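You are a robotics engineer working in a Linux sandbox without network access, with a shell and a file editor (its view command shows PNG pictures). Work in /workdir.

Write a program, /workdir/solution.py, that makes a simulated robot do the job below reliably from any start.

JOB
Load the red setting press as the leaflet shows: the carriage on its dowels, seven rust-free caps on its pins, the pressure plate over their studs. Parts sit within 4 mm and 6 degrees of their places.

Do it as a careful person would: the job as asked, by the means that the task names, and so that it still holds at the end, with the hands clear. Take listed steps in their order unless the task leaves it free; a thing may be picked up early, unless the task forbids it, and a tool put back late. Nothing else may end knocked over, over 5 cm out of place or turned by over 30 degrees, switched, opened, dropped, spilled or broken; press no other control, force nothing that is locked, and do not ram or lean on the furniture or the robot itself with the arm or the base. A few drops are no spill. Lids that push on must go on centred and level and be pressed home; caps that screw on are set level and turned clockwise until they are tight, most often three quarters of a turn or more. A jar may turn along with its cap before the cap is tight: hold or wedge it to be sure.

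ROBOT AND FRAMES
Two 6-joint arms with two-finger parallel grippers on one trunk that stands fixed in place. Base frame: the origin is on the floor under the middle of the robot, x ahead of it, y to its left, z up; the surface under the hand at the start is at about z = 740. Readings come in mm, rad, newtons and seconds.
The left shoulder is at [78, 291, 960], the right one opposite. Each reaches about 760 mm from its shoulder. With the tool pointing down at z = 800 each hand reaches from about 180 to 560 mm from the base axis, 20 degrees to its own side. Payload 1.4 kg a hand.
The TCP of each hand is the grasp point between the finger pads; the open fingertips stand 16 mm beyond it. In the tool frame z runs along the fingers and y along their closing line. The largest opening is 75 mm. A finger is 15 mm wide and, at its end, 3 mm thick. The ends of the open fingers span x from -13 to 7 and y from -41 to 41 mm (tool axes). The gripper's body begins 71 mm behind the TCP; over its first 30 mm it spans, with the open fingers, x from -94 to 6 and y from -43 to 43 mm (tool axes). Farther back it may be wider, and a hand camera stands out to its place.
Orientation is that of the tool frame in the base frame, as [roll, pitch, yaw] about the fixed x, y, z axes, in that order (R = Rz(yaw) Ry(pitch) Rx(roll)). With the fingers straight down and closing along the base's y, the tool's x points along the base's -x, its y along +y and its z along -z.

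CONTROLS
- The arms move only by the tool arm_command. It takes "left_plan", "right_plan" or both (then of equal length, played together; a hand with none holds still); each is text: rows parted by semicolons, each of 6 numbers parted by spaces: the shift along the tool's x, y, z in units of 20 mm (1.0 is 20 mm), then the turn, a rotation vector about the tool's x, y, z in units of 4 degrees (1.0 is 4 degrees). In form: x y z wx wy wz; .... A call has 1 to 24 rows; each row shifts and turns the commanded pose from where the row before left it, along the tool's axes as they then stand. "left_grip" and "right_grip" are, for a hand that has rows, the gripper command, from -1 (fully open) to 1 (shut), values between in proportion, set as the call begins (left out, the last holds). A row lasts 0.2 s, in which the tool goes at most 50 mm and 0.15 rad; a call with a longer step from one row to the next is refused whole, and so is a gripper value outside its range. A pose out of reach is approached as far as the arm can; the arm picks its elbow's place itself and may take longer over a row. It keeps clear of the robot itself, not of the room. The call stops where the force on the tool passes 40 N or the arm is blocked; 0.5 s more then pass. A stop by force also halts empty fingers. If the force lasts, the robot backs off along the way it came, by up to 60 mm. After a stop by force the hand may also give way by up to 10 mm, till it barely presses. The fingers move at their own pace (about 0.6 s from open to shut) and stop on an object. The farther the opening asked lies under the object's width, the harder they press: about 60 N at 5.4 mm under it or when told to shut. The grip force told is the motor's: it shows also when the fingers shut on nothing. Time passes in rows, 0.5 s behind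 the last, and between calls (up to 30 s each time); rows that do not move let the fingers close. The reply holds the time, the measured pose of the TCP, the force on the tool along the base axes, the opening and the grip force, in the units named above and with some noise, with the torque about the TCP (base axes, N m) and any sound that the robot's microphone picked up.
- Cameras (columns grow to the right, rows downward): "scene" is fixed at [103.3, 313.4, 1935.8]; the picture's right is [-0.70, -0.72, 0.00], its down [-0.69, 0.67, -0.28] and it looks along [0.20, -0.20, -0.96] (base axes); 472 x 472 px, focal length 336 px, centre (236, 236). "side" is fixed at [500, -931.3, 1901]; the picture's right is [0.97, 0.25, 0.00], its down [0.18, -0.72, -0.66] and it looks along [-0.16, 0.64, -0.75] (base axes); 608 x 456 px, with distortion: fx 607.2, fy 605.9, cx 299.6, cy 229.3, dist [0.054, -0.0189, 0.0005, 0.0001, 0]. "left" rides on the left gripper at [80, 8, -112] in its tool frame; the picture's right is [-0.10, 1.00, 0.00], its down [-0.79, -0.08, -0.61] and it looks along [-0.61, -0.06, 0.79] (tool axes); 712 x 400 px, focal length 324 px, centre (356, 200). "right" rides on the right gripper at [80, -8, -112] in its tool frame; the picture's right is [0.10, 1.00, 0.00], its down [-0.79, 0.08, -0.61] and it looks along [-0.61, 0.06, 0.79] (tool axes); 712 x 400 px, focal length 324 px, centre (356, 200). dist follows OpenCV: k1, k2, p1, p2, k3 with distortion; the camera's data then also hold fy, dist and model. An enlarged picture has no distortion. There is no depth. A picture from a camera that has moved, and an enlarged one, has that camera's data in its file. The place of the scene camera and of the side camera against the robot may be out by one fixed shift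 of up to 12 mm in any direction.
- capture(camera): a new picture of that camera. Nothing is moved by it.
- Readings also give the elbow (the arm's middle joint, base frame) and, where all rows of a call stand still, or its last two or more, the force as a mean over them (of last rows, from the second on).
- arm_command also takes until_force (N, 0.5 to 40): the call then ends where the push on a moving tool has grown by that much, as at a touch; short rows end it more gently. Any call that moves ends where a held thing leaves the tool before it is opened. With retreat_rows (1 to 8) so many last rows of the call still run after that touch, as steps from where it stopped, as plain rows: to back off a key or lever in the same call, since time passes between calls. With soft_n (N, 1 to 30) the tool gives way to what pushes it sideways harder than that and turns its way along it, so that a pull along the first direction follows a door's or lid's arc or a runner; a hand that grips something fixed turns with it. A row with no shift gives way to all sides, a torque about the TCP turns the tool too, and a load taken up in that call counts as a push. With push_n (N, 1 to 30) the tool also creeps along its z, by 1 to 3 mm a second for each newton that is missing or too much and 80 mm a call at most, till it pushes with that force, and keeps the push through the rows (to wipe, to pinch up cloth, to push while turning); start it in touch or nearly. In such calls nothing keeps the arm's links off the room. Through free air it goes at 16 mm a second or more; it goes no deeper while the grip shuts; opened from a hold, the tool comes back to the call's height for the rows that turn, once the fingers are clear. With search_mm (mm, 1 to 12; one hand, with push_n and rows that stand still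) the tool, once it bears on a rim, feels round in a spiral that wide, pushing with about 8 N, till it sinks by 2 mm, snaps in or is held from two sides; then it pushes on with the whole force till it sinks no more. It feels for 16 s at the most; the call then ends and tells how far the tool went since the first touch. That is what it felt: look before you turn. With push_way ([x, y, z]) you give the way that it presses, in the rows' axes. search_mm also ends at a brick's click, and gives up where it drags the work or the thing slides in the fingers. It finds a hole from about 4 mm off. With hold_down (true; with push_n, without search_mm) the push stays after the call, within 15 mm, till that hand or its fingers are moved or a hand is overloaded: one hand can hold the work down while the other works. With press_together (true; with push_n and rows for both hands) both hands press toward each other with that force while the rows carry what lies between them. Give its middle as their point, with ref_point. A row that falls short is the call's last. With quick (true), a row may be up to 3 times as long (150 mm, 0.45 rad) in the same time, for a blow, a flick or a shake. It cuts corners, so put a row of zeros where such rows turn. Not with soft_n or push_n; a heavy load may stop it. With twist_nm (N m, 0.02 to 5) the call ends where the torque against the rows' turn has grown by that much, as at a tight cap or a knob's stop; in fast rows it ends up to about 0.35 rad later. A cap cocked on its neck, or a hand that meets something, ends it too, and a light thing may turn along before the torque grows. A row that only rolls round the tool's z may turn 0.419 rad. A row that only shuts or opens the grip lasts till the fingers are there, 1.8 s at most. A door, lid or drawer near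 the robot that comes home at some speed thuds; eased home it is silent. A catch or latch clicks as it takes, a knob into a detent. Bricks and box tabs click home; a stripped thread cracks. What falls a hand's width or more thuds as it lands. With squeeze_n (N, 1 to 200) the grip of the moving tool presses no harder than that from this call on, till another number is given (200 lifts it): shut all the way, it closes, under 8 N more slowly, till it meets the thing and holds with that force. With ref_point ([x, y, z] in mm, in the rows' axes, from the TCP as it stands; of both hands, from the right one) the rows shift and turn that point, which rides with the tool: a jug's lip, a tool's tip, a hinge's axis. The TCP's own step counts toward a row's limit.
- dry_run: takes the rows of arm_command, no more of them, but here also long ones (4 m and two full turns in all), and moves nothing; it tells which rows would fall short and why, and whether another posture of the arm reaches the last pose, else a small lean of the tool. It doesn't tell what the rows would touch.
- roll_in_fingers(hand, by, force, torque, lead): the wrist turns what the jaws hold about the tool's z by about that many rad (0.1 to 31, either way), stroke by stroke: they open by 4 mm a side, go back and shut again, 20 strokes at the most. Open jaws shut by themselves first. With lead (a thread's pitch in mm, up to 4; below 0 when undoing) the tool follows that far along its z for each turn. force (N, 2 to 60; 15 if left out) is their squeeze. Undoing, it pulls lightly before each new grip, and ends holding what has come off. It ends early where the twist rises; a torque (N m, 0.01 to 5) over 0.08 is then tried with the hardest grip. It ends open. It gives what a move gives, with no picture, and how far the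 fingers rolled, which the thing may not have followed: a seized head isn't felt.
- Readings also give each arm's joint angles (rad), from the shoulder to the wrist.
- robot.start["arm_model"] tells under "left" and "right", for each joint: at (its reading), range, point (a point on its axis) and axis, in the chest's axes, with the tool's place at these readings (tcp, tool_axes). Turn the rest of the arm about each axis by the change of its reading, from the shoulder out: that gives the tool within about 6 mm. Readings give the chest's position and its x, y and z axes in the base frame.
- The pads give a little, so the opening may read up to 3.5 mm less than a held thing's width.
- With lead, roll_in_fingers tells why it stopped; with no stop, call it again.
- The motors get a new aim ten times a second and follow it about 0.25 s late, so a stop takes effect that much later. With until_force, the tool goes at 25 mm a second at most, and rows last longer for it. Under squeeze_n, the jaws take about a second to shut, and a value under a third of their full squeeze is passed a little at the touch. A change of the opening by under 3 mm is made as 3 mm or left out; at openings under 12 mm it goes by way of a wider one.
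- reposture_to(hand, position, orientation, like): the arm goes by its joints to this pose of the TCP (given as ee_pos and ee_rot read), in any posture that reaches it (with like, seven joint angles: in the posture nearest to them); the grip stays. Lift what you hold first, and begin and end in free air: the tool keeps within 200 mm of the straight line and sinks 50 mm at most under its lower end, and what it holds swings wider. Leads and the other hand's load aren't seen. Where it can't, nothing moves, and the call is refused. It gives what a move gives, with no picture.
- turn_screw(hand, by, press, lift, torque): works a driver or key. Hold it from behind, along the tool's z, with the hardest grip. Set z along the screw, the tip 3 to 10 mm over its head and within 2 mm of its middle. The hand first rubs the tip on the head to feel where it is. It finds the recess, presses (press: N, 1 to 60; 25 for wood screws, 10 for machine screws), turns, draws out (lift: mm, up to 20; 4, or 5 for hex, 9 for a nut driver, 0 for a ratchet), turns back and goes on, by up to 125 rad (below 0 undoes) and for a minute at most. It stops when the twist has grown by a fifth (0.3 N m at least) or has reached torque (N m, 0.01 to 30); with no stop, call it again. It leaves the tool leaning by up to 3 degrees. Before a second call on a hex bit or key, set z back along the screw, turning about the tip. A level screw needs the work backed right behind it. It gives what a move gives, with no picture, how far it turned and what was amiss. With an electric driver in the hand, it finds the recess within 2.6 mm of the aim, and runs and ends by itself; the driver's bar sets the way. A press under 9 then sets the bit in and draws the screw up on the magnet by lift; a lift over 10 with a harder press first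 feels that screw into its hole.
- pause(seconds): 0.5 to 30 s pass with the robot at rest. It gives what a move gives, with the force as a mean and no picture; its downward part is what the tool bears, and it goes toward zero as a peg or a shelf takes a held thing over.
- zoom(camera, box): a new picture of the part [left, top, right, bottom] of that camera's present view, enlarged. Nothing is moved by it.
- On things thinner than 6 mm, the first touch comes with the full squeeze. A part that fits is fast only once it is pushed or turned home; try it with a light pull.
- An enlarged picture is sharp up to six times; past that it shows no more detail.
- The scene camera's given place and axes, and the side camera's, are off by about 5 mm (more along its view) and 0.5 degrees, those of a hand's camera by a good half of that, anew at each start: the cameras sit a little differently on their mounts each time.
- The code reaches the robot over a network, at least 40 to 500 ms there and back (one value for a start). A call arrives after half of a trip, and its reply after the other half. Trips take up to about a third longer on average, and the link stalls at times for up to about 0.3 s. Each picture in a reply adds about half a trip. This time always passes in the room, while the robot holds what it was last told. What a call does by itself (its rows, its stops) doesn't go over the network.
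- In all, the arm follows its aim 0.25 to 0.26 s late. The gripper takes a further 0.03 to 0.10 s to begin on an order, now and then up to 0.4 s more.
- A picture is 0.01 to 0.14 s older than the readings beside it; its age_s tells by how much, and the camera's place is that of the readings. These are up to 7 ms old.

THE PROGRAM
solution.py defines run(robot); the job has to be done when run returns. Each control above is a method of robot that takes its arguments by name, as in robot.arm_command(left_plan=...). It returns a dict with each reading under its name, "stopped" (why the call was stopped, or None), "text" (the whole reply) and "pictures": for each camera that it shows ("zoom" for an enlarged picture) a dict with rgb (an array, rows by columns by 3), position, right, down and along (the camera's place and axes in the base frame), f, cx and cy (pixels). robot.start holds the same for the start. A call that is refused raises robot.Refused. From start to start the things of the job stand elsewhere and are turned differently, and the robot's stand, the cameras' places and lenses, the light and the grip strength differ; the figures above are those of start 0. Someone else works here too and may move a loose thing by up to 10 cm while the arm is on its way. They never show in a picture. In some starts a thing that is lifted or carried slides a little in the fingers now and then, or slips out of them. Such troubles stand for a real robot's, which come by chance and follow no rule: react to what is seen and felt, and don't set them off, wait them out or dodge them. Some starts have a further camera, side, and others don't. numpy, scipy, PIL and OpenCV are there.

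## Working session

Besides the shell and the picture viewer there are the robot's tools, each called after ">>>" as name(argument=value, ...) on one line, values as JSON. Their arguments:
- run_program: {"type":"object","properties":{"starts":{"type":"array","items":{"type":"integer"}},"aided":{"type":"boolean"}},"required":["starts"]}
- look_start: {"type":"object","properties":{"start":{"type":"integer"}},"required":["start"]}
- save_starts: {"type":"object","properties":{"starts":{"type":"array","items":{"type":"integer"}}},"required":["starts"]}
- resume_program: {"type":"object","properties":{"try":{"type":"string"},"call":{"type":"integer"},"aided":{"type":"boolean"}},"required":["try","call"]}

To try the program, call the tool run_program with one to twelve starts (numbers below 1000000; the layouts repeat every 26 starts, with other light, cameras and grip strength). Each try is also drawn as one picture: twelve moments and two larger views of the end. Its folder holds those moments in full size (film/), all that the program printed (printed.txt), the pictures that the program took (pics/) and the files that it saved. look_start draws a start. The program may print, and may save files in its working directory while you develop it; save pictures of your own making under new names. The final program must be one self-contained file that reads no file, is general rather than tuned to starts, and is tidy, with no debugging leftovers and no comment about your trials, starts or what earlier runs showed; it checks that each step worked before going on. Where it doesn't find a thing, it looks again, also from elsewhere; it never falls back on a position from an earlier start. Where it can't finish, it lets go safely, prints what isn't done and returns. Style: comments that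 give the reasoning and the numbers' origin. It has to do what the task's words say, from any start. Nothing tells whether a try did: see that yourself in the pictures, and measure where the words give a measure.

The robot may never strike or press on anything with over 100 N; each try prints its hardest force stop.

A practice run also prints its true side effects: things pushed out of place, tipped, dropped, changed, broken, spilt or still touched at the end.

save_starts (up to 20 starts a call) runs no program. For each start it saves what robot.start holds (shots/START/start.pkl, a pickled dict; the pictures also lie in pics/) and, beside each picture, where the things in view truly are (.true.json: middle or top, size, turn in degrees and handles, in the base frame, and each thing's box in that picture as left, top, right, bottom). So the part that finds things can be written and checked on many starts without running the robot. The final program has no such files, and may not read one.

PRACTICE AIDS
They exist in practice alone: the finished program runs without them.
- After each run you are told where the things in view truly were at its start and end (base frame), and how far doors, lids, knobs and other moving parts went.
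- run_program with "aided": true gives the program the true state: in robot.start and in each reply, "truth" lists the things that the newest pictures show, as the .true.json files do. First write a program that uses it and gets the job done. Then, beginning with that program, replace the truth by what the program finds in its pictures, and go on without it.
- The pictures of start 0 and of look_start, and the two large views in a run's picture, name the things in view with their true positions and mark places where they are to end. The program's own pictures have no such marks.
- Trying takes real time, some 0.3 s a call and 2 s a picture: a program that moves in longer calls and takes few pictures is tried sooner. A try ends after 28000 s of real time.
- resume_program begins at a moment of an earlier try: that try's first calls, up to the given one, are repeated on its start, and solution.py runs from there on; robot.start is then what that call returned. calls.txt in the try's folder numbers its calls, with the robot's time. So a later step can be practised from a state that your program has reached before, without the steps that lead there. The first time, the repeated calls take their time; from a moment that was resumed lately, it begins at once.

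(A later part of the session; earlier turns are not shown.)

```bash
cd /workdir && cat src/h_world.py
```

```text
# ======================================================================================
# The world: what is known of the things, and how it is brought up to date from pictures.
# ======================================================================================
def turned(degrees, T=np.eye(4)):
    return [flat(0, 0, 0, a * DEG) @ T for a in degrees]


def tipped(degrees):
    """A cap that leans by so much, resting on the origin."""
    R = turn([0, degrees * DEG, 0])
    points = thing_balls(SHAPES["cap"])[:, :3] @ R.T
    return pose(-points[points[:, 2] < points[:, 2].min() + 0.5].mean(0), R)


# For each kind, largest first: how many there are, the least half width, and the search's step and stances.
KINDS = {"tray": (1, 68.0, 8.0, turned(range(0, 180, 6))), "carriage": (1, 68.0, 6.0, turned(np.arange(0, 60, 7.5))),
         "plate": (1, 68.0, 6.0, turned(range(0, 60, 10))), "cap": (8, CAP_RADIUS, 3.0, turned([0]))}
LYING = turned(range(0, 360, 30), tipped(90))
# A cap that has slipped out may come to lie, or to lean on something.
FALLEN = turned([0]) + [T for lean, step in ((22, 45), (45, 24), (68, 15), (90, 12), (110, 15))
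                        for T in turned(range(0, 360, step), tipped(lean))]
# A right fit has 0.65 to 0.9 of its outline on edges (bright caps on the grey table least), a wrong one under 0.5.
ABSENT, MATCH, LIKELY, SURE = 0.5, 0.56, 0.62, 0.73


class Thing(Frame):
    def __init__(self, belief, kind, T):
        super().__init__(belief, T, np.zeros(6))
        self.kind, self.shape, self.balls = kind, SHAPES[kind], thing_balls(SHAPES[kind])
        self.seated = self.missed = False
        self.score, self.votes, self.tried = 0.0, {}, []        # its best fit, its colours, holds that failed

    def points(self):
        return apply(self.world(), self.balls[:, :3])

    def middle(self):
        points = self.points()
        return (points.min(0) + points.max(0)) / 2

    def colour(self):
        return max(self.votes, key=self.votes.get, default=None)

    def fallen(self):
        return self.kind == "cap" and lean_of(self.world()) > 12 * DEG

    def spread(self, shift, yaw, height=0.4, lean=0.1):
        """Standard deviations for a thing that rests on something level; a standing cap has no yaw."""
        if self.fallen():
            return sigma(shift, max(height, shift / 3), max(lean, yaw / 2), yaw)
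        return sigma(shift, height, lean, 0 if self.kind == "cap" else yaw)

    def doubt(self, spread):
        self.belief.P[self.index, self.index] += np.square(spread)


def cap_colour(picture, X, blockers):
    """The colour of a cap's side, and how many pixels' worth of it shows."""
    profile = [(18.6, 18), (18.6, 28), (18.6, 38), (18.6, 48), (17.3, 55), (13.5, 60.6)]
    P = ring_points((0, 0), profile, 24)
    normals = unit(P - np.minimum(P[:, 2:], 47) * UP) @ X[:3, :3].T
    Q = apply(X, P)
    Q = Q[((unit(Q) * normals).sum(1) < -0.3) & picture.shows(Q) & unhidden(Q, blockers)]
    if len(Q) < 8:
        return None, 0
    u = picture.pixels(Q).astype(int)
    r, g, b = np.median(picture.image[u[:, 1], u[:, 0]], 0) + 1
    # Blue to green is about 1.8 for blue caps, 1.0 for bright ones and 0.75 for the others, which are darker too.
    # Red to green is 1.7 for rust and 1.0 for olive; it is asked last, as bright caps mirror the press.
    colour = "blue" if b > 1.4 * g else "bright" if b / g + g / 400 > 1.1 else "rusty" if r > 1.36 * g else "olive"
    return colour, len(Q) * picture.f / X[2, 3]


class World:
    def __init__(self, robot):
        self.robot, self.belief, self.things, self.press = robot, Belief(), [], None
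        self.lost = []                                                # where loose things have vanished from
        self.arms = [Arm(robot, hand, self.belief) for hand in HANDS]
        self.probe = Frame(self.belief, np.eye(4), np.zeros(6))       # stands in for a thing that is sought
        self.cameras = {name: Frame(self.belief, camera_pose(data), sigma(9, 12, 0.6, 0.6))
                        for name, data in robot.start["pictures"].items() if name not in HANDS}

    def capture(self, name):
        return Picture(self.robot.capture(camera=name)["pictures"][name], self.cameras[name])

    def zoom(self, name, point, span):
        """An enlarged picture of a fixed camera, about span mm high, round a point."""
        data, camera = self.robot.start["pictures"][name], self.cameras[name]
        Q, size = apply(inv(camera.world()), point), np.array(data["rgb"].shape[1::-1])
        half = size / 2 * np.clip(span * data["f"] / Q[2] / size[1], 0.1, 1)
        middle = np.clip((data["cx"], data["cy"]) + data["f"] * Q[:2] / Q[2], half, size - half)
        box = [int(v) for v in np.r_[middle - half, middle + half]]
        return Picture(self.robot.zoom(camera=name, box=box)["pictures"]["zoom"], camera)

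    def blockers(self, C, but=None):
        """All that may hide something from a camera at the pose C; the two grippers come last."""
        view = inv(C)
        found = [(t.shape, view @ t.world(), 1.0) for t in self.things if t is not but]
        found += [(SHAPES["bench"], view @ self.press.world(), -2.0), (SHAPES["trunk"], view, 0.0)]
        return found + [(gripper_shape(round(arm.gap)), view @ arm.tool(), 2.5) for arm in self.arms]

    def try_at(self, picture, kind, T, spread, blockers):
        self.probe.put(T, spread)
        return fit(picture, SHAPES[kind], *self.belief.predict(picture.camera, self.probe), blockers)

    def add(self, kind, T, spread, picture, outline, blockers):
        """A new thing that rests as T does, as far as spread says, but at the place and yaw of an outline."""
        d = offset(T, picture.camera.world() @ outline.X)
        thing = Thing(self.belief, kind, nudge(T, d * (spread > sigma(0, 2, 1, 0))))
        thing.doubt(spread)
        self.accept(picture, thing, outline, blockers)
        self.things.append(thing)
        return thing

    def find_press(self, whole, name=None):
        """The press is the largest red thing whose edges fit; name is that of a camera that can enlarge it."""
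        r, g, b = whole.image.transpose(2, 0, 1)
        red = (r > 1.3 * np.maximum(g, b) + 10) & (g - b < 0.25 * (r - g))        # pale red too, but no orange
        red = cv2.morphologyEx(red.astype(np.uint8), cv2.MORPH_CLOSE, np.ones((5, 5)))
        _, _, stats, middles = cv2.connectedComponentsWithStats(red)
        C, steps = whole.camera.world(), np.arange(-120, 121, 6.0)
        for i in 1 + np.argsort(-stats[1:, cv2.CC_STAT_AREA])[:3]:
            # The red's middle lies about 130 mm behind the press's origin, and as high over it.
            ray = C[:3, :3] @ np.r_[(middles[i] - whole.centre) / whole.f, 1]
            point = C[:3, 3] + ray * (TABLE + 130 - C[2, 3]) / min(ray[2], -0.2)
            picture = self.zoom(name, point, 800) if name else whole
            around, guesses = np.array([(point[0] + x, point[1] + y, TABLE) for x in steps for y in steps]), []
            for stance in turned(range(-90, 91, 5)):       # it opens toward the robot
                guesses += scan(picture, SHAPES["press"], around - 130 * stance[:3, 0], 6, [stance], 1)
            fits = [(self.try_at(picture, "press", T, sigma(6, 1, 0.2, 2.5), []), T)
                    for _, T in sorted(guesses, key=lambda guess: -guess[0])[:4]]
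            best, T = max(fits, key=lambda f: f[0].score if f[0] else 0, default=(None, None))
            if best and best.score > LIKELY and best.share > 0.25:
                self.press = self.add("press", T, sigma(30, 0, 0, 10), picture, best, [])
                return True
        return False

    def table(self, step):
        """A grid over the table's top, less what the leaflet and the bench's other things cover."""
        grid = np.stack(np.meshgrid(np.arange(-222, 400, step), np.arange(-540, 645, step), [0.0]), -1).reshape(-1, 3)
        return apply(self.press.world(), grid[Room([(SHAPES["bench"], np.eye(4))]).each(grid + 10 * UP) > 9])

    def free(self, kind, places):
        """Those places (raised to the tray's floor for a cap in it) where the known things leave this kind room."""
        places, others = places.copy(), []
        for thing in self.things:
            if {thing.kind, kind} != {"tray", "cap"}:
                others += [] if thing.arm else [(thing.shape, thing.world())]
            elif kind == "cap":
                inside = (np.abs(apply(inv(thing.world()), places)[:, :2]) < TRAY_HALF).all(1)
                places[inside, 2] = TABLE + TRAY_FLOOR
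        return places[Room(others).each(places + 4 * UP, 0.6 * KINDS[kind][1]) > 0]

    def floors(self, places):
        """The places, raised onto what is low enough to fall on: the tray, the press's floor, the carriage."""
        room = Room([(t.shape, t.world()) for t in self.things if not t.arm])
        for _ in range(11):
            places = places + 4 * (room.each(places + 2 * UP) < 0)[:, None] * UP
        return places[room.each(places + 2 * UP) >= 0]

    def tiles(self, name, places, span=430.0):
        """Enlarged pictures of a fixed camera that together show all these places."""
        view = inv(self.cameras[name].world())
        Q = apply(view, places)
        u, step = Q[:, :2] / Q[:, 2:], 0.68 * span / np.median(Q[:, 2])
        count = np.ceil(np.ptp(u, axis=0) / step + 1e-6)
        cell = np.minimum((u - u.min(0)) / (np.ptp(u, axis=0) + 1e-6) * count, count - 1).astype(int)
        for c in np.unique(cell, axis=0):
            mine = (cell == c).all(1)
            middle = np.r_[(u[mine].min(0) + u[mine].max(0)) / 2, 1] * Q[mine, 2].mean()
            yield self.zoom(name, apply(inv(view), middle) + 25 * UP, span)

    def accept(self, picture, thing, outline, blockers):
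        self.belief.measure(picture.camera, thing, outline)
        thing.score, thing.missed = max(thing.score, outline.score), False
        if thing.kind == "cap" and not (thing.arm or thing.seated):
            colour, weight = cap_colour(picture, outline.X, blockers)
            if colour:
                thing.votes[colour] = thing.votes.get(colour, 0) + weight

    def match(self, picture, thing, blockers):
        """A known thing's best outline, and the spread by which it must have moved to be there (or None).
        The wide search is for what may have slid in the fingers, or come to rest askew on its seat."""
        X, known = self.belief.predict(picture.camera, thing)
        if thing is self.press:
            return fit(picture, thing.shape, X, known, blockers), None
        axes = np.kron(np.eye(2), (inv(thing.arm.tool()) @ picture.camera.world() if thing.arm
                                   else picture.camera.world())[:3, :3])
        within = lambda spread: fit(picture, thing.shape, X, known + axes.T @ np.diag(spread ** 2) @ axes, blockers)
        moved = sigma(2, 2, 2, 2) if thing.arm else thing.spread(3, 2)
        best = within(moved / 2)
        if best and (thing.arm and best.merit < 0.9 * thing.score or thing.seated and best.score < MATCH):
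            wide = sigma(7, 7, 7, 7) if thing.arm else thing.spread(3, 3, 6, 5)
            other = within(wide)
            if other and other.merit > best.merit + 0.07:
                best, moved = other, wide
        d = offset(X, best.X) if best else np.zeros(6)
        return best, moved if d @ np.linalg.solve(known, d) > 20 else None

    def observe(self, picture):
        """Measures the known things in a picture and returns the outlines of those that were seen.
        A loose thing that should have shown plainly, but does not, is forgotten."""
        seen, camera = {}, picture.camera
        # What the hand holds comes first as it hides the rest, then the large things, which tell the camera's pose.
        for thing in sorted(self.things, key=lambda t: (not t.arm, -len(t.shape.points))):
            if thing.kind == "tray" and camera.arm:
                continue        # from close by, its ribs pass for its rim
            blockers = self.blockers(camera.world(), thing)
            outline, moved = self.match(picture, thing, blockers)
            if outline and outline.score > MATCH and outline.surprise < 30 and outline.share > 0.12:
                if moved is not None:
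                    thing.doubt(moved)
                self.accept(picture, thing, outline, blockers)
                seen[thing] = outline
            elif outline and outline.score < ABSENT and outline.share > 0.5:
                thing.missed = True
                if not (thing is self.press or thing.seated or thing.arm):
                    self.forget(thing)
        return seen

    def forget(self, thing):
        self.things.remove(thing)
        self.lost.append((thing.kind, np.r_[thing.middle()[:2], TABLE]))

    def lacks(self, kind):
        return sum(t.kind == kind and t.score > LIKELY for t in self.things) < KINDS[kind][0]

    def discover(self, picture, kind, fallen=False):
        """Adds the things of a kind that a picture shows and that are not known yet."""
        count, half, step, stances = KINDS[kind]
        step, stances = (4.0, FALLEN) if fallen else (step, stances)
        C, places, found = picture.camera.world(), self.table(step), []
        Q = apply(inv(C), places)
        places = places[picture.shows(Q, 0) & (Q[:, 2] < (480 if picture.camera.arm else np.inf))]
        places = self.floors(places) if fallen else self.free(kind, places)
        if kind == "cap":
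            places = places[unhidden(apply(inv(C), places + (25 if fallen else 55) * UP), self.blockers(C))]
        spread = sigma(step, 6, 7, 6) if fallen else sigma(step, 0.5, 0.1, 0 if kind == "cap" else 3)
        for _, T in scan(picture, SHAPES[kind], places, step, stances, 2 + count):
            blockers = self.blockers(picture.camera.world())
            # The carriage's pins look the same every 60 degrees; only its rim tells how it is turned.
            fits = [(self.try_at(picture, kind, T @ Z, spread, blockers), T @ Z)
                    for Z in turned(range(0, 360, 60) if kind == "carriage" else [0])]
            best, T = max(fits, key=lambda f: f[0].score if f[0] else 0)
            if not (best and best.score > (LIKELY if kind == "cap" and not fallen else SURE) and best.share > 0.55):
                continue
            middle = apply(picture.camera.world() @ best.X, [CAP_MIDDLE * UP])
            if (Room([(t.shape, t.world()) for t in self.things]).each(middle)[0] > 0.3 * half if fallen
                    else len(self.free(kind, middle * (1, 1, 0) + TABLE * UP))):
                found.append(self.add(kind, T, spread * (4, 4, 1, 1, 1, 3), picture, best, blockers))
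                if not self.lacks(kind) and (fallen or count == 1):
                    break
        return found

    def seek(self, pictures, wanted=None):
        """Seeks the kinds that are not all known.  Wanted caps are always sought, also on their sides."""
        for kind in KINDS:
            for picture in pictures:
                if (self.lacks(kind) or kind == wanted == "cap") and not (kind == "tray" and picture.camera.arm):
                    self.discover(picture, kind)
        for picture in pictures if wanted == "cap" else ():
            if self.lacks("cap"):
                self.discover(picture, "cap", fallen=True)

    def survey(self, name, wanted=None):
        """Looks over the whole table with a fixed camera."""
        self.observe(self.zoom(name, self.press.middle(), 600))
        pictures = list(self.tiles(name, self.table(20.0)))
        for picture in pictures:
            self.observe(picture)
        self.seek(pictures, wanted)

    def room(self, arm, but=None, cover=False):
        """The obstacles for an arm; with cover, also all the room that a loose thing could have been moved to."""
        extra, k = Shape(1), -np.sign(ARM_BASE[arm.hand][1])
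        extra.block(box_points((-350, 125), (k * 235, k * 700), (870, 1300)))        # the other arm, parked
        extra.block(box_points((-108, 149), (-456, 456), (792, 878)))                # the robot keeps off its board
        obstacles = [(t.shape, t.world()) for t in self.things if t is not but and not t.arm]
        if cover:
            extra.block(apply(self.press.world(), box_points((-228, 468), (-548, 652), (0, LOOSE_TOP))))
        return Room(obstacles + [(SHAPES["bench"], self.press.world()), (SHAPES["trunk"], np.eye(4)),
                                 (extra, np.eye(4))])
```

```bash
cd /workdir && cat src/i_job.py
```

```text
# ======================================================================================
# Getting about and looking round.
# ======================================================================================
PARKED = 135 * DEG        # swung back this far, an arm neither hides the table nor is in the other's way


class Scout:
    def __init__(self, robot):
        self.world, self.active, self.calibrated = World(robot), None, []

    def balls(self, arm):
        balls = hand_balls(arm.gap)
        return np.vstack([balls, placed([arm.load.T], arm.load.balls)[0]]) if arm.load else balls

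    def approach(self, arm, T, **options):
        stopped = arm.go(T, **options)
        if stopped:
            raise Trouble(f"the hand was stopped ({stopped})")

    def rise(self, arm, by):
        self.approach(arm, shifted(arm.tool(), by * UP), within=3.0)

    def travel(self, arm, T):
        """Goes to T above all loose things, since any of them may have been moved meanwhile."""
        balls = placed([arm.tool()], self.balls(arm))[0]
        low = TABLE + LOOSE_TOP + 10 - (balls[:, 2] - balls[:, 3]).min()
        if low > 5:
            self.rise(arm, low)
        way = find_way(arm, self.world.room(arm, cover=True), self.balls(arm), arm.tool(), T)
        if way is None:
            raise Trouble("there is no free way")
        stopped = arm.follow(way, pace=30.0)
        if stopped:
            raise Trouble(f"the arm was stopped on its way ({stopped})")
        self.approach(arm, T, within=2.0)

    def drawn_in(self, arm, azimuth=None):
        """So high and so near to its base, the hand can swing all round; without an azimuth it is parked."""
        azimuth = PARKED * np.sign(ARM_BASE[arm.hand][1]) if azimuth is None else azimuth
        return from_polar(arm, (azimuth, 240, 1000), tool_axes(0, 10 * DEG))

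    def swing(self, arm, azimuth=None):
        first = self.drawn_in(arm, polar(arm, arm.tool())[0][0])
        stopped = arm.follow(sweep(arm, arm.tool(), first) + sweep(arm, first, self.drawn_in(arm, azimuth)), pace=40.0)
        if stopped:
            raise Trouble(f"the arm was stopped on its way ({stopped})")

    def begin(self):
        """Clears the fixed cameras' view, then finds the press and what stands round it."""
        world = self.world
        for arm in world.arms:
            self.swing(arm)
        if not any(world.find_press(world.capture(name), name) for name in world.cameras):
            for arm in world.arms:
                for azimuth in (-45, 0, 45):
                    if not world.press:
                        self.swing(arm, azimuth * DEG)
                        world.find_press(arm.picture())
                self.swing(arm)
        if not world.press:
            raise Trouble("the press is not to be seen")
        for name in world.cameras:
            if any(world.lacks(kind) for kind in KINDS):
                world.survey(name)

    def use(self, arm):
        """Only one arm is out at a time."""
        if self.active and self.active is not arm:
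            self.travel(self.active, self.drawn_in(self.active))
        self.active = arm
        if arm and arm not in self.calibrated:
            self.calibrate(arm)

    def calibrate(self, arm):
        """The fingers tell where the camera sits on the hand, and the press tells the joints' errors."""
        belief, press, sightings = self.world.belief, self.world.press, 0
        azimuth = polar(arm, press.world())[0][0]
        for radius, swing, tilt in ((290, 0, 25), (330, 0.25, 5), (260, -0.15, 15), (310, 0.1, 35)):
            swing *= np.sign(azimuth)
            self.travel(arm, from_polar(arm, (azimuth - swing, radius, 1000), tool_axes(2 * swing, tilt * DEG)))
            picture = arm.picture()
            outline = fit(picture, gripper_shape(round(arm.gap, 1)), *belief.predict(arm.camera, arm.fingers), [])
            if outline and outline.score > MATCH:
                belief.measure(arm.camera, arm.fingers, outline)
            sightings += press in self.world.observe(picture)
            if sightings == 2:
                self.calibrated.append(arm)
                return
        raise Trouble(f"the {arm.hand} hand's camera does not show the press")

    def look(self, arm, wanted=None):
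        """Measures what the hand's camera shows, and keeps an eye out for what is missing."""
        picture = arm.picture()
        seen = self.world.observe(picture)
        self.world.seek([picture], wanted)
        return seen

    def viewpoints(self, arm, points, but=None):
        """Free tool poses from which the hand's camera sees the points, best first."""
        middle, poses, costs = points.mean(0), [], []
        azimuth = polar(arm, pose(middle))[0][0]
        for distance, tilt, swing in itertools.product((210, 250, 300, 370, 450), range(-25, 51, 15),
                                                       range(-100, 101, 20)):
            R = tool_axes(azimuth + swing * DEG, tilt * DEG)
            # 22 degrees ahead of the tool's z lies the part of the picture that the fingers leave free.
            sight = R @ (-math.sin(22 * DEG), 0, math.cos(22 * DEG))
            T = pose(middle - distance * sight - R @ arm.camera.T[:3, 3], R)
            if slack(arm, T) > 0.08:
                poses.append(T)
                costs.append(distance / 100 + abs(swing) / 80 + abs(tilt - 15) / 40)
        if not poses:
            return []
        room, ranked = clearance(arm, self.world.room(arm, cover=True), poses, self.balls(arm)), []
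        for T, cost, free in zip(poses, costs, room):
            if free > 14:
                C = T @ arm.camera.T
                shown = unhidden(apply(inv(C), points), self.world.blockers(C, but)[:-2]).mean()
                ranked.append((cost + 6 * (1 - shown), T))
        return [T for _, T in sorted(ranked, key=lambda r: r[0])]

    def inspect(self, arm, thing):
        """Has a hand's camera measure a thing from close by, from up to three sides."""
        self.use(arm)
        views = self.viewpoints(arm, thing.points()[::5], thing)
        for _ in range(3):
            if not views or thing not in self.world.things:
                break
            first = views[0]
            views = [T for T in views if np.linalg.norm(((T - first) @ arm.camera.T)[:3, 3]) > 90]
            with contextlib.suppress(Trouble):
                self.travel(arm, first)
                if thing in self.look(arm):
                    return True
        return False

    def find(self, kind, colour):
        """The loose things of a kind and colour.  If none is known, the hand looks where one has vanished,
        then the fixed cameras look again, then the hands go over the table, first where the scene camera
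        cannot see."""
        world = self.world
        known = lambda: [t for t in world.things if t.kind == kind and t.colour() == colour and not t.seated]
        for place in [place for lost, place in world.lost[::-1] if lost == kind][:2]:
            if self.active and not known():
                for T in self.viewpoints(self.active, place + ring_points((0, 0), [(90, 30)]))[:1]:
                    self.travel(self.active, T)
                    self.look(self.active, kind)
        for name in world.cameras:
            if not known():
                self.use(None)
                world.survey(name, kind)
        places = world.free(kind, world.table(25.0)) + 30 * UP
        C = world.cameras["scene"].world()
        reach = np.array([np.linalg.norm(places[:, :2] - base[:2], axis=1) for base in ARM_BASE.values()])
        urgency = 1000 * ~unhidden(apply(inv(C), places), world.blockers(C)) - reach.min(0)
        left = reach.min(0) < 800
        while not known() and left.any():
            i = np.flatnonzero(left)[urgency[left].argmax()]
            arm, apart = world.arms[reach[:, i].argmin()], np.linalg.norm(places - places[i], axis=1)
            views = self.viewpoints(arm, places[left & (apart < 90)])
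            left &= apart > (30 if views else 90)
            if views:
                self.use(arm)
                self.travel(arm, views[0])
                self.look(arm, kind)
                C = arm.camera.world()
                Q = apply(inv(C), places)
                left &= ~(unhidden(Q, world.blockers(C)) & (np.abs(Q[:, :2]) < Q[:, 2:] * (0.85, 0.45)).all(1)
                          & (Q[:, 2] < 400))
        return known()


# ======================================================================================
# The job.
# ======================================================================================
TOUCH = 15.0        # N; a push that grows by this much on the way down is more than the joints' friction


class Seat:
    """Where a thing is to go: a pose on another thing, how far above it their parts begin to overlap,
    and from how high it has to come straight down."""

    def __init__(self, base, T, depth=0.0, lift=LIFT):
        self.base, self.T, self.depth, self.lift, self.thing = base, T, depth, lift, None

    def world(self):
        return self.base.world() @ self.T

    def moved(self, X):
        return Seat(self.base, self.T @ X)

    def bears(self, thing):
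        """The job allows 4 mm and 6 degrees; a quarter of that is left for the error of measuring."""
        X = inv(self.world()) @ thing.world()
        yaw = 0 if thing.kind == "cap" else wrap(yaw_of(X), 2 * math.pi / SYMMETRY[thing.kind])
        return (np.linalg.norm(X[:2, 3]) < 3 and abs(X[2, 3]) < 3
                and max(lean_of(X), abs(yaw)) < 4.5 * DEG)


Plan = collections.namedtuple("Plan", "cost arm holds hold goal")


class Job(Scout):
    # ---------------------------------------------------------------- planning a transfer
    def plan(self, thing, seat):
        """The arm and the hold to take a thing with, and where to: its seat, or a free spot from which another
        hold or the other arm gets it there.  A fallen cap may first have to be laid where it can be stood up."""
        ends, arms, start = HOLDS[thing.kind], self.world.arms, thing.world()
        rooms = [self.world.room(arm, thing) for arm in arms]
        costs = lambda holds, T, lift=LIFT: np.array([holds.at(arm, room, T, lift) for arm, room in zip(arms, rooms)])
        takes, plans = {}, [Plan(np.inf, None, None, None, None)]
        for holds in [ends] * (lean_of(start) < 95 * DEG) + [SIDE_HOLDS] * thing.fallen():
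            take = costs(holds, start) + holds.cost
            for arm, T in thing.tried:
                # A hold that has failed, and those within 25 degrees of it, give way to others.
                alike = ((start @ holds.poses)[:, :3, :3] * T[:3, :3]).sum((1, 2)) > 1 + 2 * math.cos(25 * DEG)
                take[arms.index(arm)] += 6 * alike.reshape(holds.size)
            if np.isfinite(take).any():
                takes[holds] = take

        def consider(goal, there, onward):
            """there: the end holds' costs at the goal; onward: what is left to pay from there."""
            for holds in takes if np.isfinite(onward) else ():
                if holds is ends or goal is not seat:
                    total = takes[holds] + holds.any_turn(there if holds is ends else costs(holds, goal.world()))
                    i, j = divmod(int(total.argmin()), len(holds.poses))
                    plans.append(Plan(total.min() + onward, arms[i], holds, holds.poses[j], goal))

        best = lambda: min(plans, key=lambda plan: plan.cost)
        leave = ends.any_turn(costs(ends, seat.world(), seat.lift))
        consider(seat, leave, 0)
        for spot in self.spots(thing) if takes and best().cost > 14 else ():
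            there, detour = costs(ends, spot.world()), 5 + np.linalg.norm((spot.world() - start)[:3, 3]) / 200
            for k in range(36 // SYMMETRY[thing.kind]):
                rolled = np.roll(there, -k, -1)
                onward = (rolled + ends.cost + leave).min() + detour
                consider(spot.moved(flat(0, 0, 0, HEADINGS[k])), rolled, onward)
            for Z in LYING if thing.fallen() and best().cost > onward + 20 else ():
                lying = costs(ends, spot.world() @ Z)
                consider(spot.moved(Z), lying, (lying + ends.cost + ends.any_turn(there)).min() + onward + 15)
        return best()

    def spots(self, thing):
        """Free spots on the table, well apart: the nearest, and those in easy reach of both arms, or of one."""
        world, half = self.world, 40.0 if thing.fallen() else KINDS[thing.kind][1]
        places, C = world.table(15.0), world.cameras["scene"].world()
        # Where the scene camera cannot see, there may stand something that is not known.
        fixed = [(shape, X, 0.0) for shape, X, _ in world.blockers(C)
                 if shape in (SHAPES["press"], SHAPES["trunk"])]
        blind = places[~unhidden(apply(inv(C), places + 40 * UP), fixed)]
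        others = Room([(t.shape, t.world()) for t in world.things if t is not thing and not t.arm]
                      + [(SHAPES["trunk"], flat(0, 0, -60))])
        inside = (np.abs(apply(inv(world.press.world()), places)[:, :2] - (-18, 52)) < np.array([198, 588]) - half)
        places = places[inside.all(1) & (others.each(places + 4 * UP, half) > 22)
                        & (cdist(places, blind).min(1, initial=np.inf) > half + 15)]
        spots, (left, right) = [], ARM_BASE.values()
        for centres, easy in ([([thing.middle()], 0)] + [([left, right], 380)] * 4
                              + [([base], easy) for base in (left, right) for easy in (260, 400, 520)]):
            if len(places):
                best = places[np.abs(cdist(places[:, :2], np.array(centres)[:, :2]) - easy).max(1).argmin()]
                spots.append(Seat(world.press, inv(world.press.world()) @ flat(*best)))
                places = places[np.linalg.norm(places - best, axis=1) > 60]
        return spots

    def best_turn(self, arm, seat, count):
        """The cost and the turn, of so many, that suit best for setting down the load as it is held now."""
        turns = np.array(turned(np.arange(count) * 360 / count))
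        cost = pose_costs(arm, self.world.room(arm), seat.world() @ turns @ inv(arm.load.T), arm.holds.balls,
                          seat.lift, leeway=1.0)
        return cost.min(), turns[cost.argmin()]

    # ---------------------------------------------------------------- taking
    def descend(self, arm, thing, hold, balls):
        """Brings the tool to a pose in a thing's frame from above, aiming anew from each picture."""
        goal = lambda rise: shifted(thing.world() @ hold, rise * UP)
        there, tips = placed([goal(0)], balls)[0], apply(goal(0), (6, 0, 16))[2]
        over = thing.points()[:, 2].max() + 8 - tips
        entry = max(TABLE + LOOSE_TOP + 10 - (there[:, 2] - there[:, 3]).min(), over + 4)
        self.travel(arm, goal(entry))
        seen = False
        for rise in [entry] + [over] * bool(over < entry - 20) + [0.0]:
            if rise == 0 and not seen:
                raise Trouble(f"the {thing.kind} does not show before the fingers")
            self.approach(arm, goal(rise), within=2.0, until_force=TOUCH)
            seen |= thing in self.look(arm)
            if thing not in self.world.things:
                raise Trouble(f"the {thing.kind} is not where it was")
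            if clearance(arm, self.world.room(arm, thing), [goal(0)], balls)[0] < -1:
                raise Trouble(f"something has come too near to the {thing.kind}")
            self.approach(arm, goal(rise), within=1.5 if rise else 1.0)

    def take(self, arm, thing, holds, hold):
        arm.open(holds.opening)
        self.descend(arm, thing, hold, holds.balls)
        arm.open(0)
        if not holds.gripped(arm.gap):
            arm.open(min(OPEN, max(holds.opening, arm.gap + 9)))
            raise Trouble(f"the fingers did not close on the {thing.kind} as they should")
        T = inv(arm.tool()) @ thing.world()
        T[1, 3] -= apply(T, apply(hold, PINCH))[1]        # the fingers centre it
        thing.put(T, sigma(1.5, 1.5, 1.5, 1.5), arm)
        arm.load, arm.holds, thing.seated = thing, holds, False
        arm.loosen(0.0)

    def check_load(self, arm):
        """Measures how the load sits in the fingers, where it may have slid."""
        thing = arm.load
        thing.doubt(sigma(0.3, 0.3, 0.3, 0.3))
        if not arm.holds.gripped(arm.gap):
            raise Trouble(f"the {thing.kind} has slipped out")
        if thing not in self.look(arm):
            raise Trouble(f"the {thing.kind} does not show in the fingers")

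    def draw_near(self, plate):
        """A plate that no hold reaches is hooked by a hole and slid over the table to where one does."""
        world, holds = self.world, HOLDS["plate"]
        rooms = {arm: world.room(arm, plate) for arm in world.arms}
        arm = max(world.arms, key=lambda arm: best_hook(arm, rooms[arm], plate.world())[0])
        if not self.inspect(arm, plate):
            raise Trouble("the plate is not where it was")
        rooms = {arm: world.room(arm, plate) for arm in world.arms}
        free, hook = best_hook(arm, rooms[arm], plate.world())
        pulls = list(slides(arm, rooms[arm], plate.world(), hook)) if free > 0 else []
        if not pulls:
            raise Trouble("the plate is out of reach")
        # The slide is not exact, so it goes to where there are many good holds.
        merits = [sum(np.exp(-(holds.at(a, rooms[a], P, LIFT) + holds.cost) / 5).sum() for a in rooms) for _, P in pulls]
        end, P = pulls[int(np.argmax(merits))]
        pull = (end - hook)[:3, 3]
        arm.open(0)
        self.descend(arm, plate, inv(plate.world()) @ hook, HOOK)
        plate.T = P
        world.forget(plate)
        arm.follow([shifted(arm.tool(), pull)], pace=5.0, until_force=25)
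        arm.follow([shifted(arm.tool(), -5 * unit(pull))])       # off the hole's wall
        self.rise(arm, LIFT)

    # ---------------------------------------------------------------- setting down
    def lower(self, arm, seat, goal):
        """Lowers the load to 1.5 mm over its seat, aiming anew from each picture; False if it catches."""
        for rise in [seat.depth + 6] + [10.0] * (seat.depth > 30) + [1.5]:
            if arm.go(goal(rise), within=2.0, until_force=TOUCH):
                return False
            for _ in range(3):
                self.check_load(arm)
                miss = offset(arm.tool(), goal(rise))
                if rise < seat.depth and np.linalg.norm(miss * (1, 1, 0.5, 40, 40, 40)) > 4:
                    return False        # it has been pushed round in the fingers
                # The dowels and the studs leave 2 mm of play; the pins' cones guide a cap.
                self.approach(arm, goal(rise), within=0.55 if seat.depth and rise < 30 else 1.5)
                if np.linalg.norm(miss[:2]) < 1.5:
                    break
        return True

    def set_down(self, arm, seat):
        thing = arm.load
        for attempt in range(3):
            cost, Z = self.best_turn(arm, seat, SYMMETRY[thing.kind])
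            if not np.isfinite(cost):
                raise Trouble(f"the {thing.kind} cannot be set down there as it is held")
            goal = lambda rise: shifted(seat.world() @ Z @ inv(thing.T), rise * UP)
            self.travel(arm, goal(seat.lift))
            self.check_load(arm)
            if np.linalg.norm(offset(arm.tool(), goal(seat.lift))[:3]) > 5 and attempt < 2:
                continue        # it has slid, so the hand's room has to be checked again
            if self.lower(arm, seat, goal):
                return self.release(arm, seat)
            if seat.depth and attempt:
                # Aiming by sight has failed before: feel for the way in, with a light push.
                arm.wait(push_n=8, search_mm=4, push_way=[float(v) for v in -arm.tool()[2, :3]])
            self.check_load(arm)
            if seat.bears(thing):
                return self.release(arm, seat)
            self.rise(arm, (goal(seat.lift) - arm.tool())[2, 3])
        raise Trouble(f"the {thing.kind} does not go onto its seat")

    def release(self, arm, seat):
        thing, T = arm.load, arm.load.world()
        arm.open(arm.holds.opening)
        thing.put(T if seat.depth or lean_of(T) > 25 * DEG else flat(*T[:2, 3], TABLE, yaw_of(T)),
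                  thing.spread(1.5, 1.5, 1.5, 1))
        arm.load, seat.thing, thing.seated, thing.tried = None, thing, seat.depth > 0, []
        arm.loosen(0.0)
        self.look(arm)
        self.rise(arm, thing.points()[:, 2].max() + 25 - apply(arm.tool(), (6, 0, 16))[2])

    def let_go(self):
        """Empties the hand after a failed step.  What it still holds is stood on a free spot, by touch."""
        arm = self.active
        if not (arm and arm.load):
            return
        thing = arm.load
        arm.wait()
        if arm.gap < 5:
            self.world.forget(thing)
            arm.load = None
            return
        spots = [spot.moved(Z) for spot in self.spots(thing) for Z in turned([0]) + LYING * thing.fallen()]
        options = [(*self.best_turn(arm, spot, 36), spot) for spot in spots]
        cost, Z, spot = min(options, key=lambda option: option[0], default=(np.inf, None, None))
        if not np.isfinite(cost):
            raise Trouble(f"there is no spot to put the {thing.kind} down")
        goal = lambda rise: shifted(spot.world() @ Z @ inv(thing.T), rise * UP)
        self.travel(arm, goal(LIFT))
        self.look(arm)
        arm.follow([goal(-4)], pace=5.0, until_force=TOUCH)
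        self.release(arm, spot)

    # ---------------------------------------------------------------- the steps
    def bring(self, things, seat):
        """Takes the handiest of these things to its seat, or a step nearer to it."""
        thing, plan = min(((thing, self.plan(thing, seat)) for thing in things),
                          key=lambda pair: pair[1].cost + 30 * max(0, SURE - pair[0].score))
        colour = thing.colour()
        if not self.inspect(plan.arm or min(self.world.arms, key=lambda arm: polar(arm, thing.world())[0][1]), thing):
            if thing in self.world.things and not thing.seated:
                self.world.forget(thing)
            raise Trouble(f"the {thing.kind} is not where it was")
        if thing.colour() != colour:
            raise Trouble("from close by the cap has another colour")
        _, arm, holds, hold, goal = self.plan(thing, seat)
        if not arm:
            if thing.kind != "plate" or thing.seated:
                raise Trouble(f"there is no hold for the {thing.kind}")
            return self.draw_near(thing)
        thing.tried.append((arm, thing.world() @ hold))
        self.use(arm)
        self.take(arm, thing, holds, hold)
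        seat.thing = None
        self.rise(arm, LIFT)
        self.check_load(arm)
        self.set_down(arm, goal)

    def fill(self, seat, kind, colour=None):
        """Puts a thing on a seat and sees that it sits there; whatever fails is looked at and tried anew."""
        reason = f"the {kind} does not sit right"
        for _ in range(16):
            try:
                self.let_go()
                if seat.thing and not self.inspect(self.active, seat.thing):
                    self.world.forget(seat.thing)
                    seat.thing = None
                if seat.thing and seat.bears(seat.thing):
                    return
                things = [seat.thing] if seat.thing else self.find(kind, colour)
                if not things:
                    reason = f"no such {kind} is to be seen"
                    break
                self.bring(things, seat)
            except Trouble as trouble:
                reason = str(trouble)
        raise Trouble(reason)

    def load_press(self, todo):
        """The leaflet's steps in their order; each is struck off todo when it is done."""
        self.begin()
        bed = Seat(self.world.press, pose((0, 0, BED)), DOWEL_TOP - BED)
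        self.fill(bed, "carriage")
        todo.pop(0)
        carriage, pins = bed.thing, {}
        for pin, colour in CAPS:
            # From 92 mm up, a cap passes over those that are seated.
            pins[pin] = Seat(carriage, pose((*PINS[pin], COLLAR)), PIN_TOP - COLLAR, 92.0)
            self.fill(pins[pin], "cap", colour)
            todo.pop(0)
        for pin, colour in CAPS:
            if pins[pin].thing.missed or not pins[pin].bears(pins[pin].thing):
                self.fill(pins[pin], "cap", colour)
        # The caps have play on their pins, so the plate is aimed at their studs as they stand.
        ring = np.array(PINS[1:])
        studs = np.array([apply(inv(carriage.world()) @ pins[pin].thing.world(), CAP_TOP * UP) for pin in range(1, 7)])
        yaw = (ring[:, 0] * studs[:, 1] - ring[:, 1] * studs[:, 0]).sum() / (ring ** 2).sum()
        self.fill(Seat(carriage, flat(*studs.mean(0)[:2], COLLAR + CAP_SHOULDER, yaw), CAP_TOP - CAP_SHOULDER, 40.0),
                  "plate")
        todo.pop(0)


# The leaflet: blue in the middle, then olive on the front pin and every other one, then bright between them.
CAPS = [(0, "blue"), (1, "olive"), (5, "olive"), (3, "olive"), (6, "bright"), (2, "bright"), (4, "bright")]


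def run(robot):
    job = Job(robot)
    todo = ["the carriage"] + [f"the {colour} cap of pin {pin}" for pin, colour in CAPS] + ["the pressure plate"]
    try:
        job.load_press(todo)
    except Trouble as trouble:
        print(f"Stopped: {trouble}. Not in place: {', '.join(todo)}.")
    try:
        job.let_go()
        job.use(None)
    except Trouble as trouble:
        print(f"The {job.active.hand} hand is not parked: {trouble}.")
    if not todo:
        print("The press is loaded.")
```

```bash
cd /workdir && cat dev/x_debug.py dev/x_drop.py dev/s.sh dev/pics.py dev/env.py dev/ed.py; ls runs | tail -30; ls dev
```

```text
# ---- debug layer
import pickle,time,traceback,sys
np.set_printoptions(precision=1,suppress=True,linewidth=200)
LOG=open('log.txt','w');DBG=dict(ba=[],n=0,calls=0,truth=None,clock=0,pics=[])
def log(*a): print(f"[{DBG['calls']}]",*a,file=LOG,flush=True)
def nm(t): return (t.colour() or t.kind)[:5]+str(int(t.index[0])//6)
def _wrap(cls,name,before=None,after=None):
    f=getattr(cls,name)
    def g(self,*a,**k):
        if before: before(self,*a,**k)
        r=f(self,*a,**k)
        if after: after(self,r,*a,**k)
        return r
    setattr(cls,name,g)
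_fit=fit;FITS=[]
def fit(picture,shape,X,spread,blockers):
    o=_fit(picture,shape,X,spread,blockers);FITS.append((shape,o,X));return o
def _obs(self,r,picture):
    seen=r;missed=[t for t in DBG["before"] if t not in self.things];DBG['n']+=1
    cam=picture.camera.arm.hand if picture.camera.arm else 'fixed'
    bad=[(o,sh) for sh,o,X in FITS if o and not any(t.shape is sh and np.linalg.norm((k.X-X)[:3,3])<25 for t,k in seen.items())]
    if cam!='fixed' or missed:
        log(f"  pic{DBG['n']} {cam}",' '.join(f"{nm(t)}:{o.score:.2f}/{o.share:.1f}/{o.surprise:.0f}" for t,o in seen.items()),'| no:',' '.join(f"{[k for k,v in SHAPES.items() if v is sh][0][:3]}:{o.score:.2f}/{o.share:.1f}/{o.surprise:.0f}" for o,sh in bad),'MISSED' if missed else '',*map(nm,missed))
    DBG['pics'].append((DBG['n'],cam,cv2.imencode('.jpg',picture.rgb[...,::-1],[1,93])[1],[o.u.astype(np.float32) for o in seen.values()],[o.u.astype(np.float32) for o,_ in bad]))
    DBG.setdefault('ba',[]).append((DBG['n'],picture.f,picture.centre,picture.camera.world(),[(t.kind,t.colour(),bool(t.arm),t.seated,o.X,o.score) for t,o in seen.items()],[(a.hand,a.tool(),a.gap) for a in self.arms],[(t.kind,t.world()) for t in self.things]))
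_wrap(World,'observe',lambda s,*a:(FITS.clear(),DBG.update(before=list(s.things))),_obs)
def rel(w,t): X=inv(w.press.world())@t.world(); return f"{X[:3,3]} yaw {yaw_of(X)/DEG:.1f} lean {lean_of(X)/DEG:.1f}"
_wrap(World,'discover',None,lambda s,r,*a,**k:[log('  found',nm(t),f'{t.score:.2f}',rel(s,t)) for t in r])
def _cmd(self,r,rows,**o):
    ld=offset(self.read(),self.aim);n=np.linalg.norm(ld*(1,1,1,250,250,250));DBG.setdefault('lead',[]).append(n)
    if n>12: log('    LEAD',ld[:3],ld[3:]/DEG,self.q/DEG)
    if r or any('grip' in k for k in o) or np.abs(self.force).max()>9: log(f"    {self.hand} rows {len(rows)} {o} F {self.force} gap {self.gap}",r or '')
_wrap(Arm,'command',None,_cmd)
def _go(self,r,T,*a,**k):
    d=offset(self.tool(),T)
    if r or np.linalg.norm(d[:2])>1.2*k.get('within',1): log('    go left',d[:3],d[3:]/DEG,'F',self.force)
_wrap(Arm,'go',None,_go)
def tru(t):
    if not DBG['truth']: return ''
    x=min(DBG['truth'],key=lambda x:np.linalg.norm(t.middle()-x['centre']));return f"TRUE {x['name'][:6]} {x['centre']} y{x['yaw']} t{x['tilt']}"
def hd(T): return f"tilt {math.degrees(math.atan2(-T[2,0],-T[2,2])):.0f} head {math.degrees(math.atan2(-T[0,1],T[1,1])):.0f}"
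def _plan(s,r,t,seat,*a): log('plan',nm(t),rel(s.world,t),f'cost {r[0]:.1f}',*([r.arm.hand,'SIDE'*(r.holds is SIDE_HOLDS),hd(t.world()@r.hold),'direct' if r.goal is seat else f'relay {r.goal.T[:2,3]} lean {lean_of(r.goal.T)/DEG:.0f}'] if r.arm else []))
_wrap(Job,'plan',None,_plan)
def _cl(s,r,a):
    d=offset(DBG['held'],a.load.T)
    if np.linalg.norm(d[:3]+np.cross(d[3:],PINCH-a.load.T[:3,3]))>1.5 or np.linalg.norm(d[3:])>2*DEG: log('  SLID',nm(a.load),d[:3]+np.cross(d[3:],PINCH-a.load.T[:3,3]),d[3:]/DEG,'gap',a.gap)
_wrap(Job,'check_load',lambda s,a:DBG.update(held=a.load.T),_cl)
_wrap(Job,'take',lambda s,a,t,*x:log('take',nm(t)))
_wrap(Job,'draw_near',lambda s,t:log('DRAW',nm(t)))
_wrap(Job,'lower',None,lambda s,r,*a:r or log('CAUGHT'))
def _sd(s,a,seat,*x): DBG['t']=a.load;log('set_down',nm(a.load))
def _sd2(s,r,a,seat,*x):
    X=inv(seat.world())@DBG['t'].world();log('  set',X[:3,3],f"yaw {yaw_of(X)/DEG:.1f} lean {lean_of(X)/DEG:.1f}",hd(a.tool()))
_wrap(Job,'set_down',_sd,_sd2)
_wrap(Scout,'inspect',None,lambda s,r,a,t,*x:log('inspected',nm(t),r,rel(s.world,t),tru(t)))
_ti=Trouble.__init__
def state(w): return dict(things=[(t.kind,t.T,t.arm and t.arm.hand,t.seated,t.votes,t.score) for t in w.things],arms=[(a.q,a.error,a.gap,a.camera.T) for a in w.arms],cams={k:c.T for k,c in w.cameras.items()},way=DBG.get('way'))
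_fw=find_way
def find_way(arm,room,balls,A,B,*a,**k): DBG['way']=(arm.hand,balls,A,B);return _fw(arm,room,balls,A,B,*a,**k)
_wrap(World,'__init__',lambda s,*a:DBG.update(w=s))
def _t(self,*a): log('TROUBLE',*a);pickle.dump(state(DBG['w']),open(f"state{DBG['calls']}.pkl",'wb'));_ti(self,*a)
Trouble.__init__=_t
_run=run
class Spy:
    def __init__(s,r): s.r=r;s.start=r.start;s.Refused=r.Refused
    def __getattr__(s,n):
        f=getattr(s.r,n)
        def g(**k):
            DBG['calls']+=1;r=f(**k)
            if n=='arm_command' and 'sound' in r['text'].lower(): log('    SOUND',[l for l in r['text'].split('\n') if 'sound' in l.lower()])
            if 'truth' in r and r['truth']: DBG['truth']=r['truth']
            return r
        return g
def run(robot):
    t=time.time()
    try: _run(Spy(robot))
    except Exception: tb=traceback.format_exc();log(tb);print(tb[-400:])
    pickle.dump(DBG['pics'],open('pics.pkl','wb'));pickle.dump(DBG['ba'],open('ba.pkl','wb'));log('lead pct',np.percentile(DBG.get('lead',[0]),[50,90,99,100]));import resource;print('MB',resource.getrusage(0).ru_maxrss//1024,'real',round(time.time()-t),'cpu',round(time.process_time()))

# ---- forced test: the first two caps are dropped askew
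DROPS=[2];_chk=Job.check_load
def _drop(s,a):
    t=a.load
    if t.kind=='cap' and DROPS[0] and not t.fallen() and not getattr(t,'dropped',0) and not DBG.get('cool'):
        DROPS[0]-=1;t.dropped=1;DBG['cool']=1;rng=np.random.default_rng(int(abs(a.read()[0,3])*10))
        for _ in range(30):
            ang=rng.uniform(0,6.3);T=nudge(a.tool(),np.r_[0,0,-rng.uniform(20,50),.45*np.cos(ang),.45*np.sin(ang),0])
            if slack(a,T)>.05 and clearance(a,s.world.room(a),[T],s.balls(a))[0]>8: break
        else: return _chk(s,a)
        log('FORCED DROP');a.go(T,3);a.open(40);a.open(0);s.rise(a,40)
    return _chk(s,a)
Job.check_load=_drop
_wrap(Job,'release',None,lambda s,r,a,seat: seat.depth and DBG.update(cool=0))
#!/bin/bash
# brief log of the latest run of a start
d=$(ls -d /workdir/runs/*_start$1 | tail -1); grep -v '^  \|^Trace' $d/log.txt | grep "${2:-LEAD\|lead pct\|SLID\|DRAW\|CAUGHT\|MISSED\|TROUBLE\|  set \|SOUND\|relay\|go left\|rows.*[a-z]$}" | cut -c1-${3:-200}
import sys,pickle,glob,cv2,numpy as np
exec(open('/workdir/dev/mont.py').read())
d=sorted(glob.glob(f'/workdir/runs/*_start{sys.argv[1]}'))[-1] if '_' not in sys.argv[1] else '/workdir/runs/'+sys.argv[1]
P={p[0]:p for p in pickle.load(open(d+'/pics.pkl','rb'))};ims=[];raw='raw' in sys.argv
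ns=[int(a) for a in sys.argv[2:] if a.isdigit()]
for n in ns:
    _,cam,j,good,bad=P[n];im=cv2.imdecode(j,1)[...,::-1].copy()
    for us,c in(() if raw else((good,(0,255,0)),(bad,(255,0,255)))):
        for u in us:
            for p in u[::2]: cv2.circle(im,(int((p[0]-.5)*16),int((p[1]-.5)*16)),10,c,-1,cv2.LINE_AA,4)
    ims.append(im)
mont(ims,min(2,len(ims)),'/tmp/a.png',1,ns)
import sys,pickle,glob,time,json
for f in sorted(glob.glob('/workdir/src/[a-z]_*.py'))+['/workdir/dev/mont.py','/workdir/dev/layouts.py']:
    exec(compile(open(f).read().split("if __name__")[0],f,'exec'))
np.set_printoptions(precision=2,suppress=True,linewidth=170)
def draw(pic,outlines,scale=1):
    im=cv2.resize(pic.rgb,None,fx=scale,fy=scale,interpolation=cv2.INTER_CUBIC)
    for o in outlines:
        if o is None: continue
        for p in o.u: cv2.circle(im,(int((p[0]*scale-.5)*16),int((p[1]*scale-.5)*16)),11,(0,255,0),-1,cv2.LINE_AA,4)
    return im

def load_state(f):
    st=pickle.load(open(f,'rb'))
    class R: start=pickle.load(open('/workdir/shots/0/start.pkl','rb'))
    j=Job(R);w=j.world;arms={a.hand:a for a in w.arms}
    for a,(q,e,g,c) in zip(w.arms,st['arms']): a.q,a.error,a.gap,a.camera.T=q,e,g,c
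    for k,T,h,se,v,sc in st['things']:
        t=Thing(w.belief,k,T);t.seated,t.votes,t.score=se,v,sc;w.things.append(t)
        if h: t.arm=arms[h];arms[h].load=t
        if k=='press': w.press=t
    return j,st

class Cam:
    def __init__(s,C): s.C=C;s.arm=None
    def world(s): return s.C
def run_dir(s): return sorted(glob.glob(f'/workdir/runs/*_start{s}'))[-1] if '_' not in str(s) else '/workdir/runs/'+s
def load_run(s):
    d=run_dir(s);return {p[0]:p for p in pickle.load(open(d+'/pics.pkl','rb'))},{b[0]:b for b in pickle.load(open(d+'/ba.pkl','rb'))}
def get_pic(P,B,n):
    return Picture(dict(rgb=cv2.imdecode(P[n][2],1)[...,::-1],f=B[n][1],cx=B[n][2][0],cy=B[n][2][1]),Cam(B[n][3]))
def crop(pic,u,S=470,step=2):
    c=(u.min(0)+u.max(0))/2;h=np.ptp(u,axis=0).max()/2+8;s=S/(2*h)
    M=np.array([[s,0,S/2-s*(c[0]-.5)-.5],[0,s,S/2-s*(c[1]-.5)-.5]]);im=cv2.warpAffine(pic.rgb,M,(S,S),flags=cv2.INTER_CUBIC)
    im=(255*(im/255)**.7).astype(np.uint8)
    for p in ((u-c)*s+S/2-.5)[::step]: cv2.circle(im,(int(p[0]*16),int(p[1]*16)),16,(255,0,0),-1,cv2.LINE_AA,4)
    return im
import re
def sub(f,a,b,n=1):
    p='/workdir/src/'+f;s=open(p).read()
    assert s.count(a)>=1,(f,a[:70]);assert n!=1 or s.count(a)==1,(f,'many',a[:70])
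    open(p,'w').write(s.replace(a,b))
def between(f,a,b,new):
    p='/workdir/src/'+f;s=open(p).read();i=s.index(a);j=s.index(b,i) if b else len(s)
    open(p,'w').write(s[:i]+new+s[j:])
014_start104
015_start104
015_start105
016_start130
016_start132
016_start134
016_start135
016_start138
016_start139
016_start140
016_start141
016_start142
016_start143
016_start145
016_start146
017_start159
017_start161
017_start166
017_start172
017_start173
018_start166
019_start166
020_start0
021_start173
022_start182
022_start184
022_start186
022_start190
022_start194
022_start202
ba.py
base.py
base2.py
build.sh
crop.py
ed.py
env.py
fit0.py
layouts.py
mont.py
pics.py
pmodel.py
rect.py
s.sh
t_ba.py
t_ekf.py
t_err.py
t_err2.py
t_fall.py
t_hard.py
t_plan.py
t_press.py
t_rows.py
t_scan.py
t_score.py
x_debug.py
x_drop.py
x_step.py
x_survey.py
```

```bash
cd /workdir && for s in 182 184 194 202; do echo == $s; dev/s.sh $s "LEAD\|lead pct" | head -12;  dev/s.sh $s "lead pct"; done; grep -h "LEAD" runs/02[01]*/log.txt | head -20
```

```text
== 182
[474] lead pct [ 3.4  7.6  9.3 10.1]
[474] lead pct [ 3.4  7.6  9.3 10.1]
== 184
[553] lead pct [ 5.1  8.6 10.6 11.7]
[553] lead pct [ 5.1  8.6 10.6 11.7]
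== 194
[53]     LEAD [ 5.7 -5.1  5.6] [-0.7 -1.6 -0.1] [-28.6  44.9  75.4  38.2  10.6 -29.2]
[58]     LEAD [ 5.9 -3.9  6.9] [-0.6 -1.7  0.2] [-28.7  45.   75.4  38.4  10.7 -29. ]
[61]     LEAD [ 5.3 -4.5  7.2] [-0.6 -1.7  0.1] [-28.6  45.1  75.3  38.5  10.5 -29. ]
[72]     LEAD [ 7.  -4.3  3.7] [-0.6 -1.9 -0. ] [-28.5  46.8  76.9  35.3  10.7 -29.2]
[297] lead pct [ 2.7  8.8 12.5 12.7]
[297] lead pct [ 2.7  8.8 12.5 12.7]
== 202
[89]     LEAD [ 4.8 -0.   8.8] [ 0.3 -1.8  0.1] [  7.9  32.4  85.   15.5   8.6 -12.5]
[137] lead pct [ 2.9  9.  11.3 12.7]
[137] lead pct [ 2.9  9.  11.3 12.7]grep: runs/02[01]*/log.txt: No such file or directory
```

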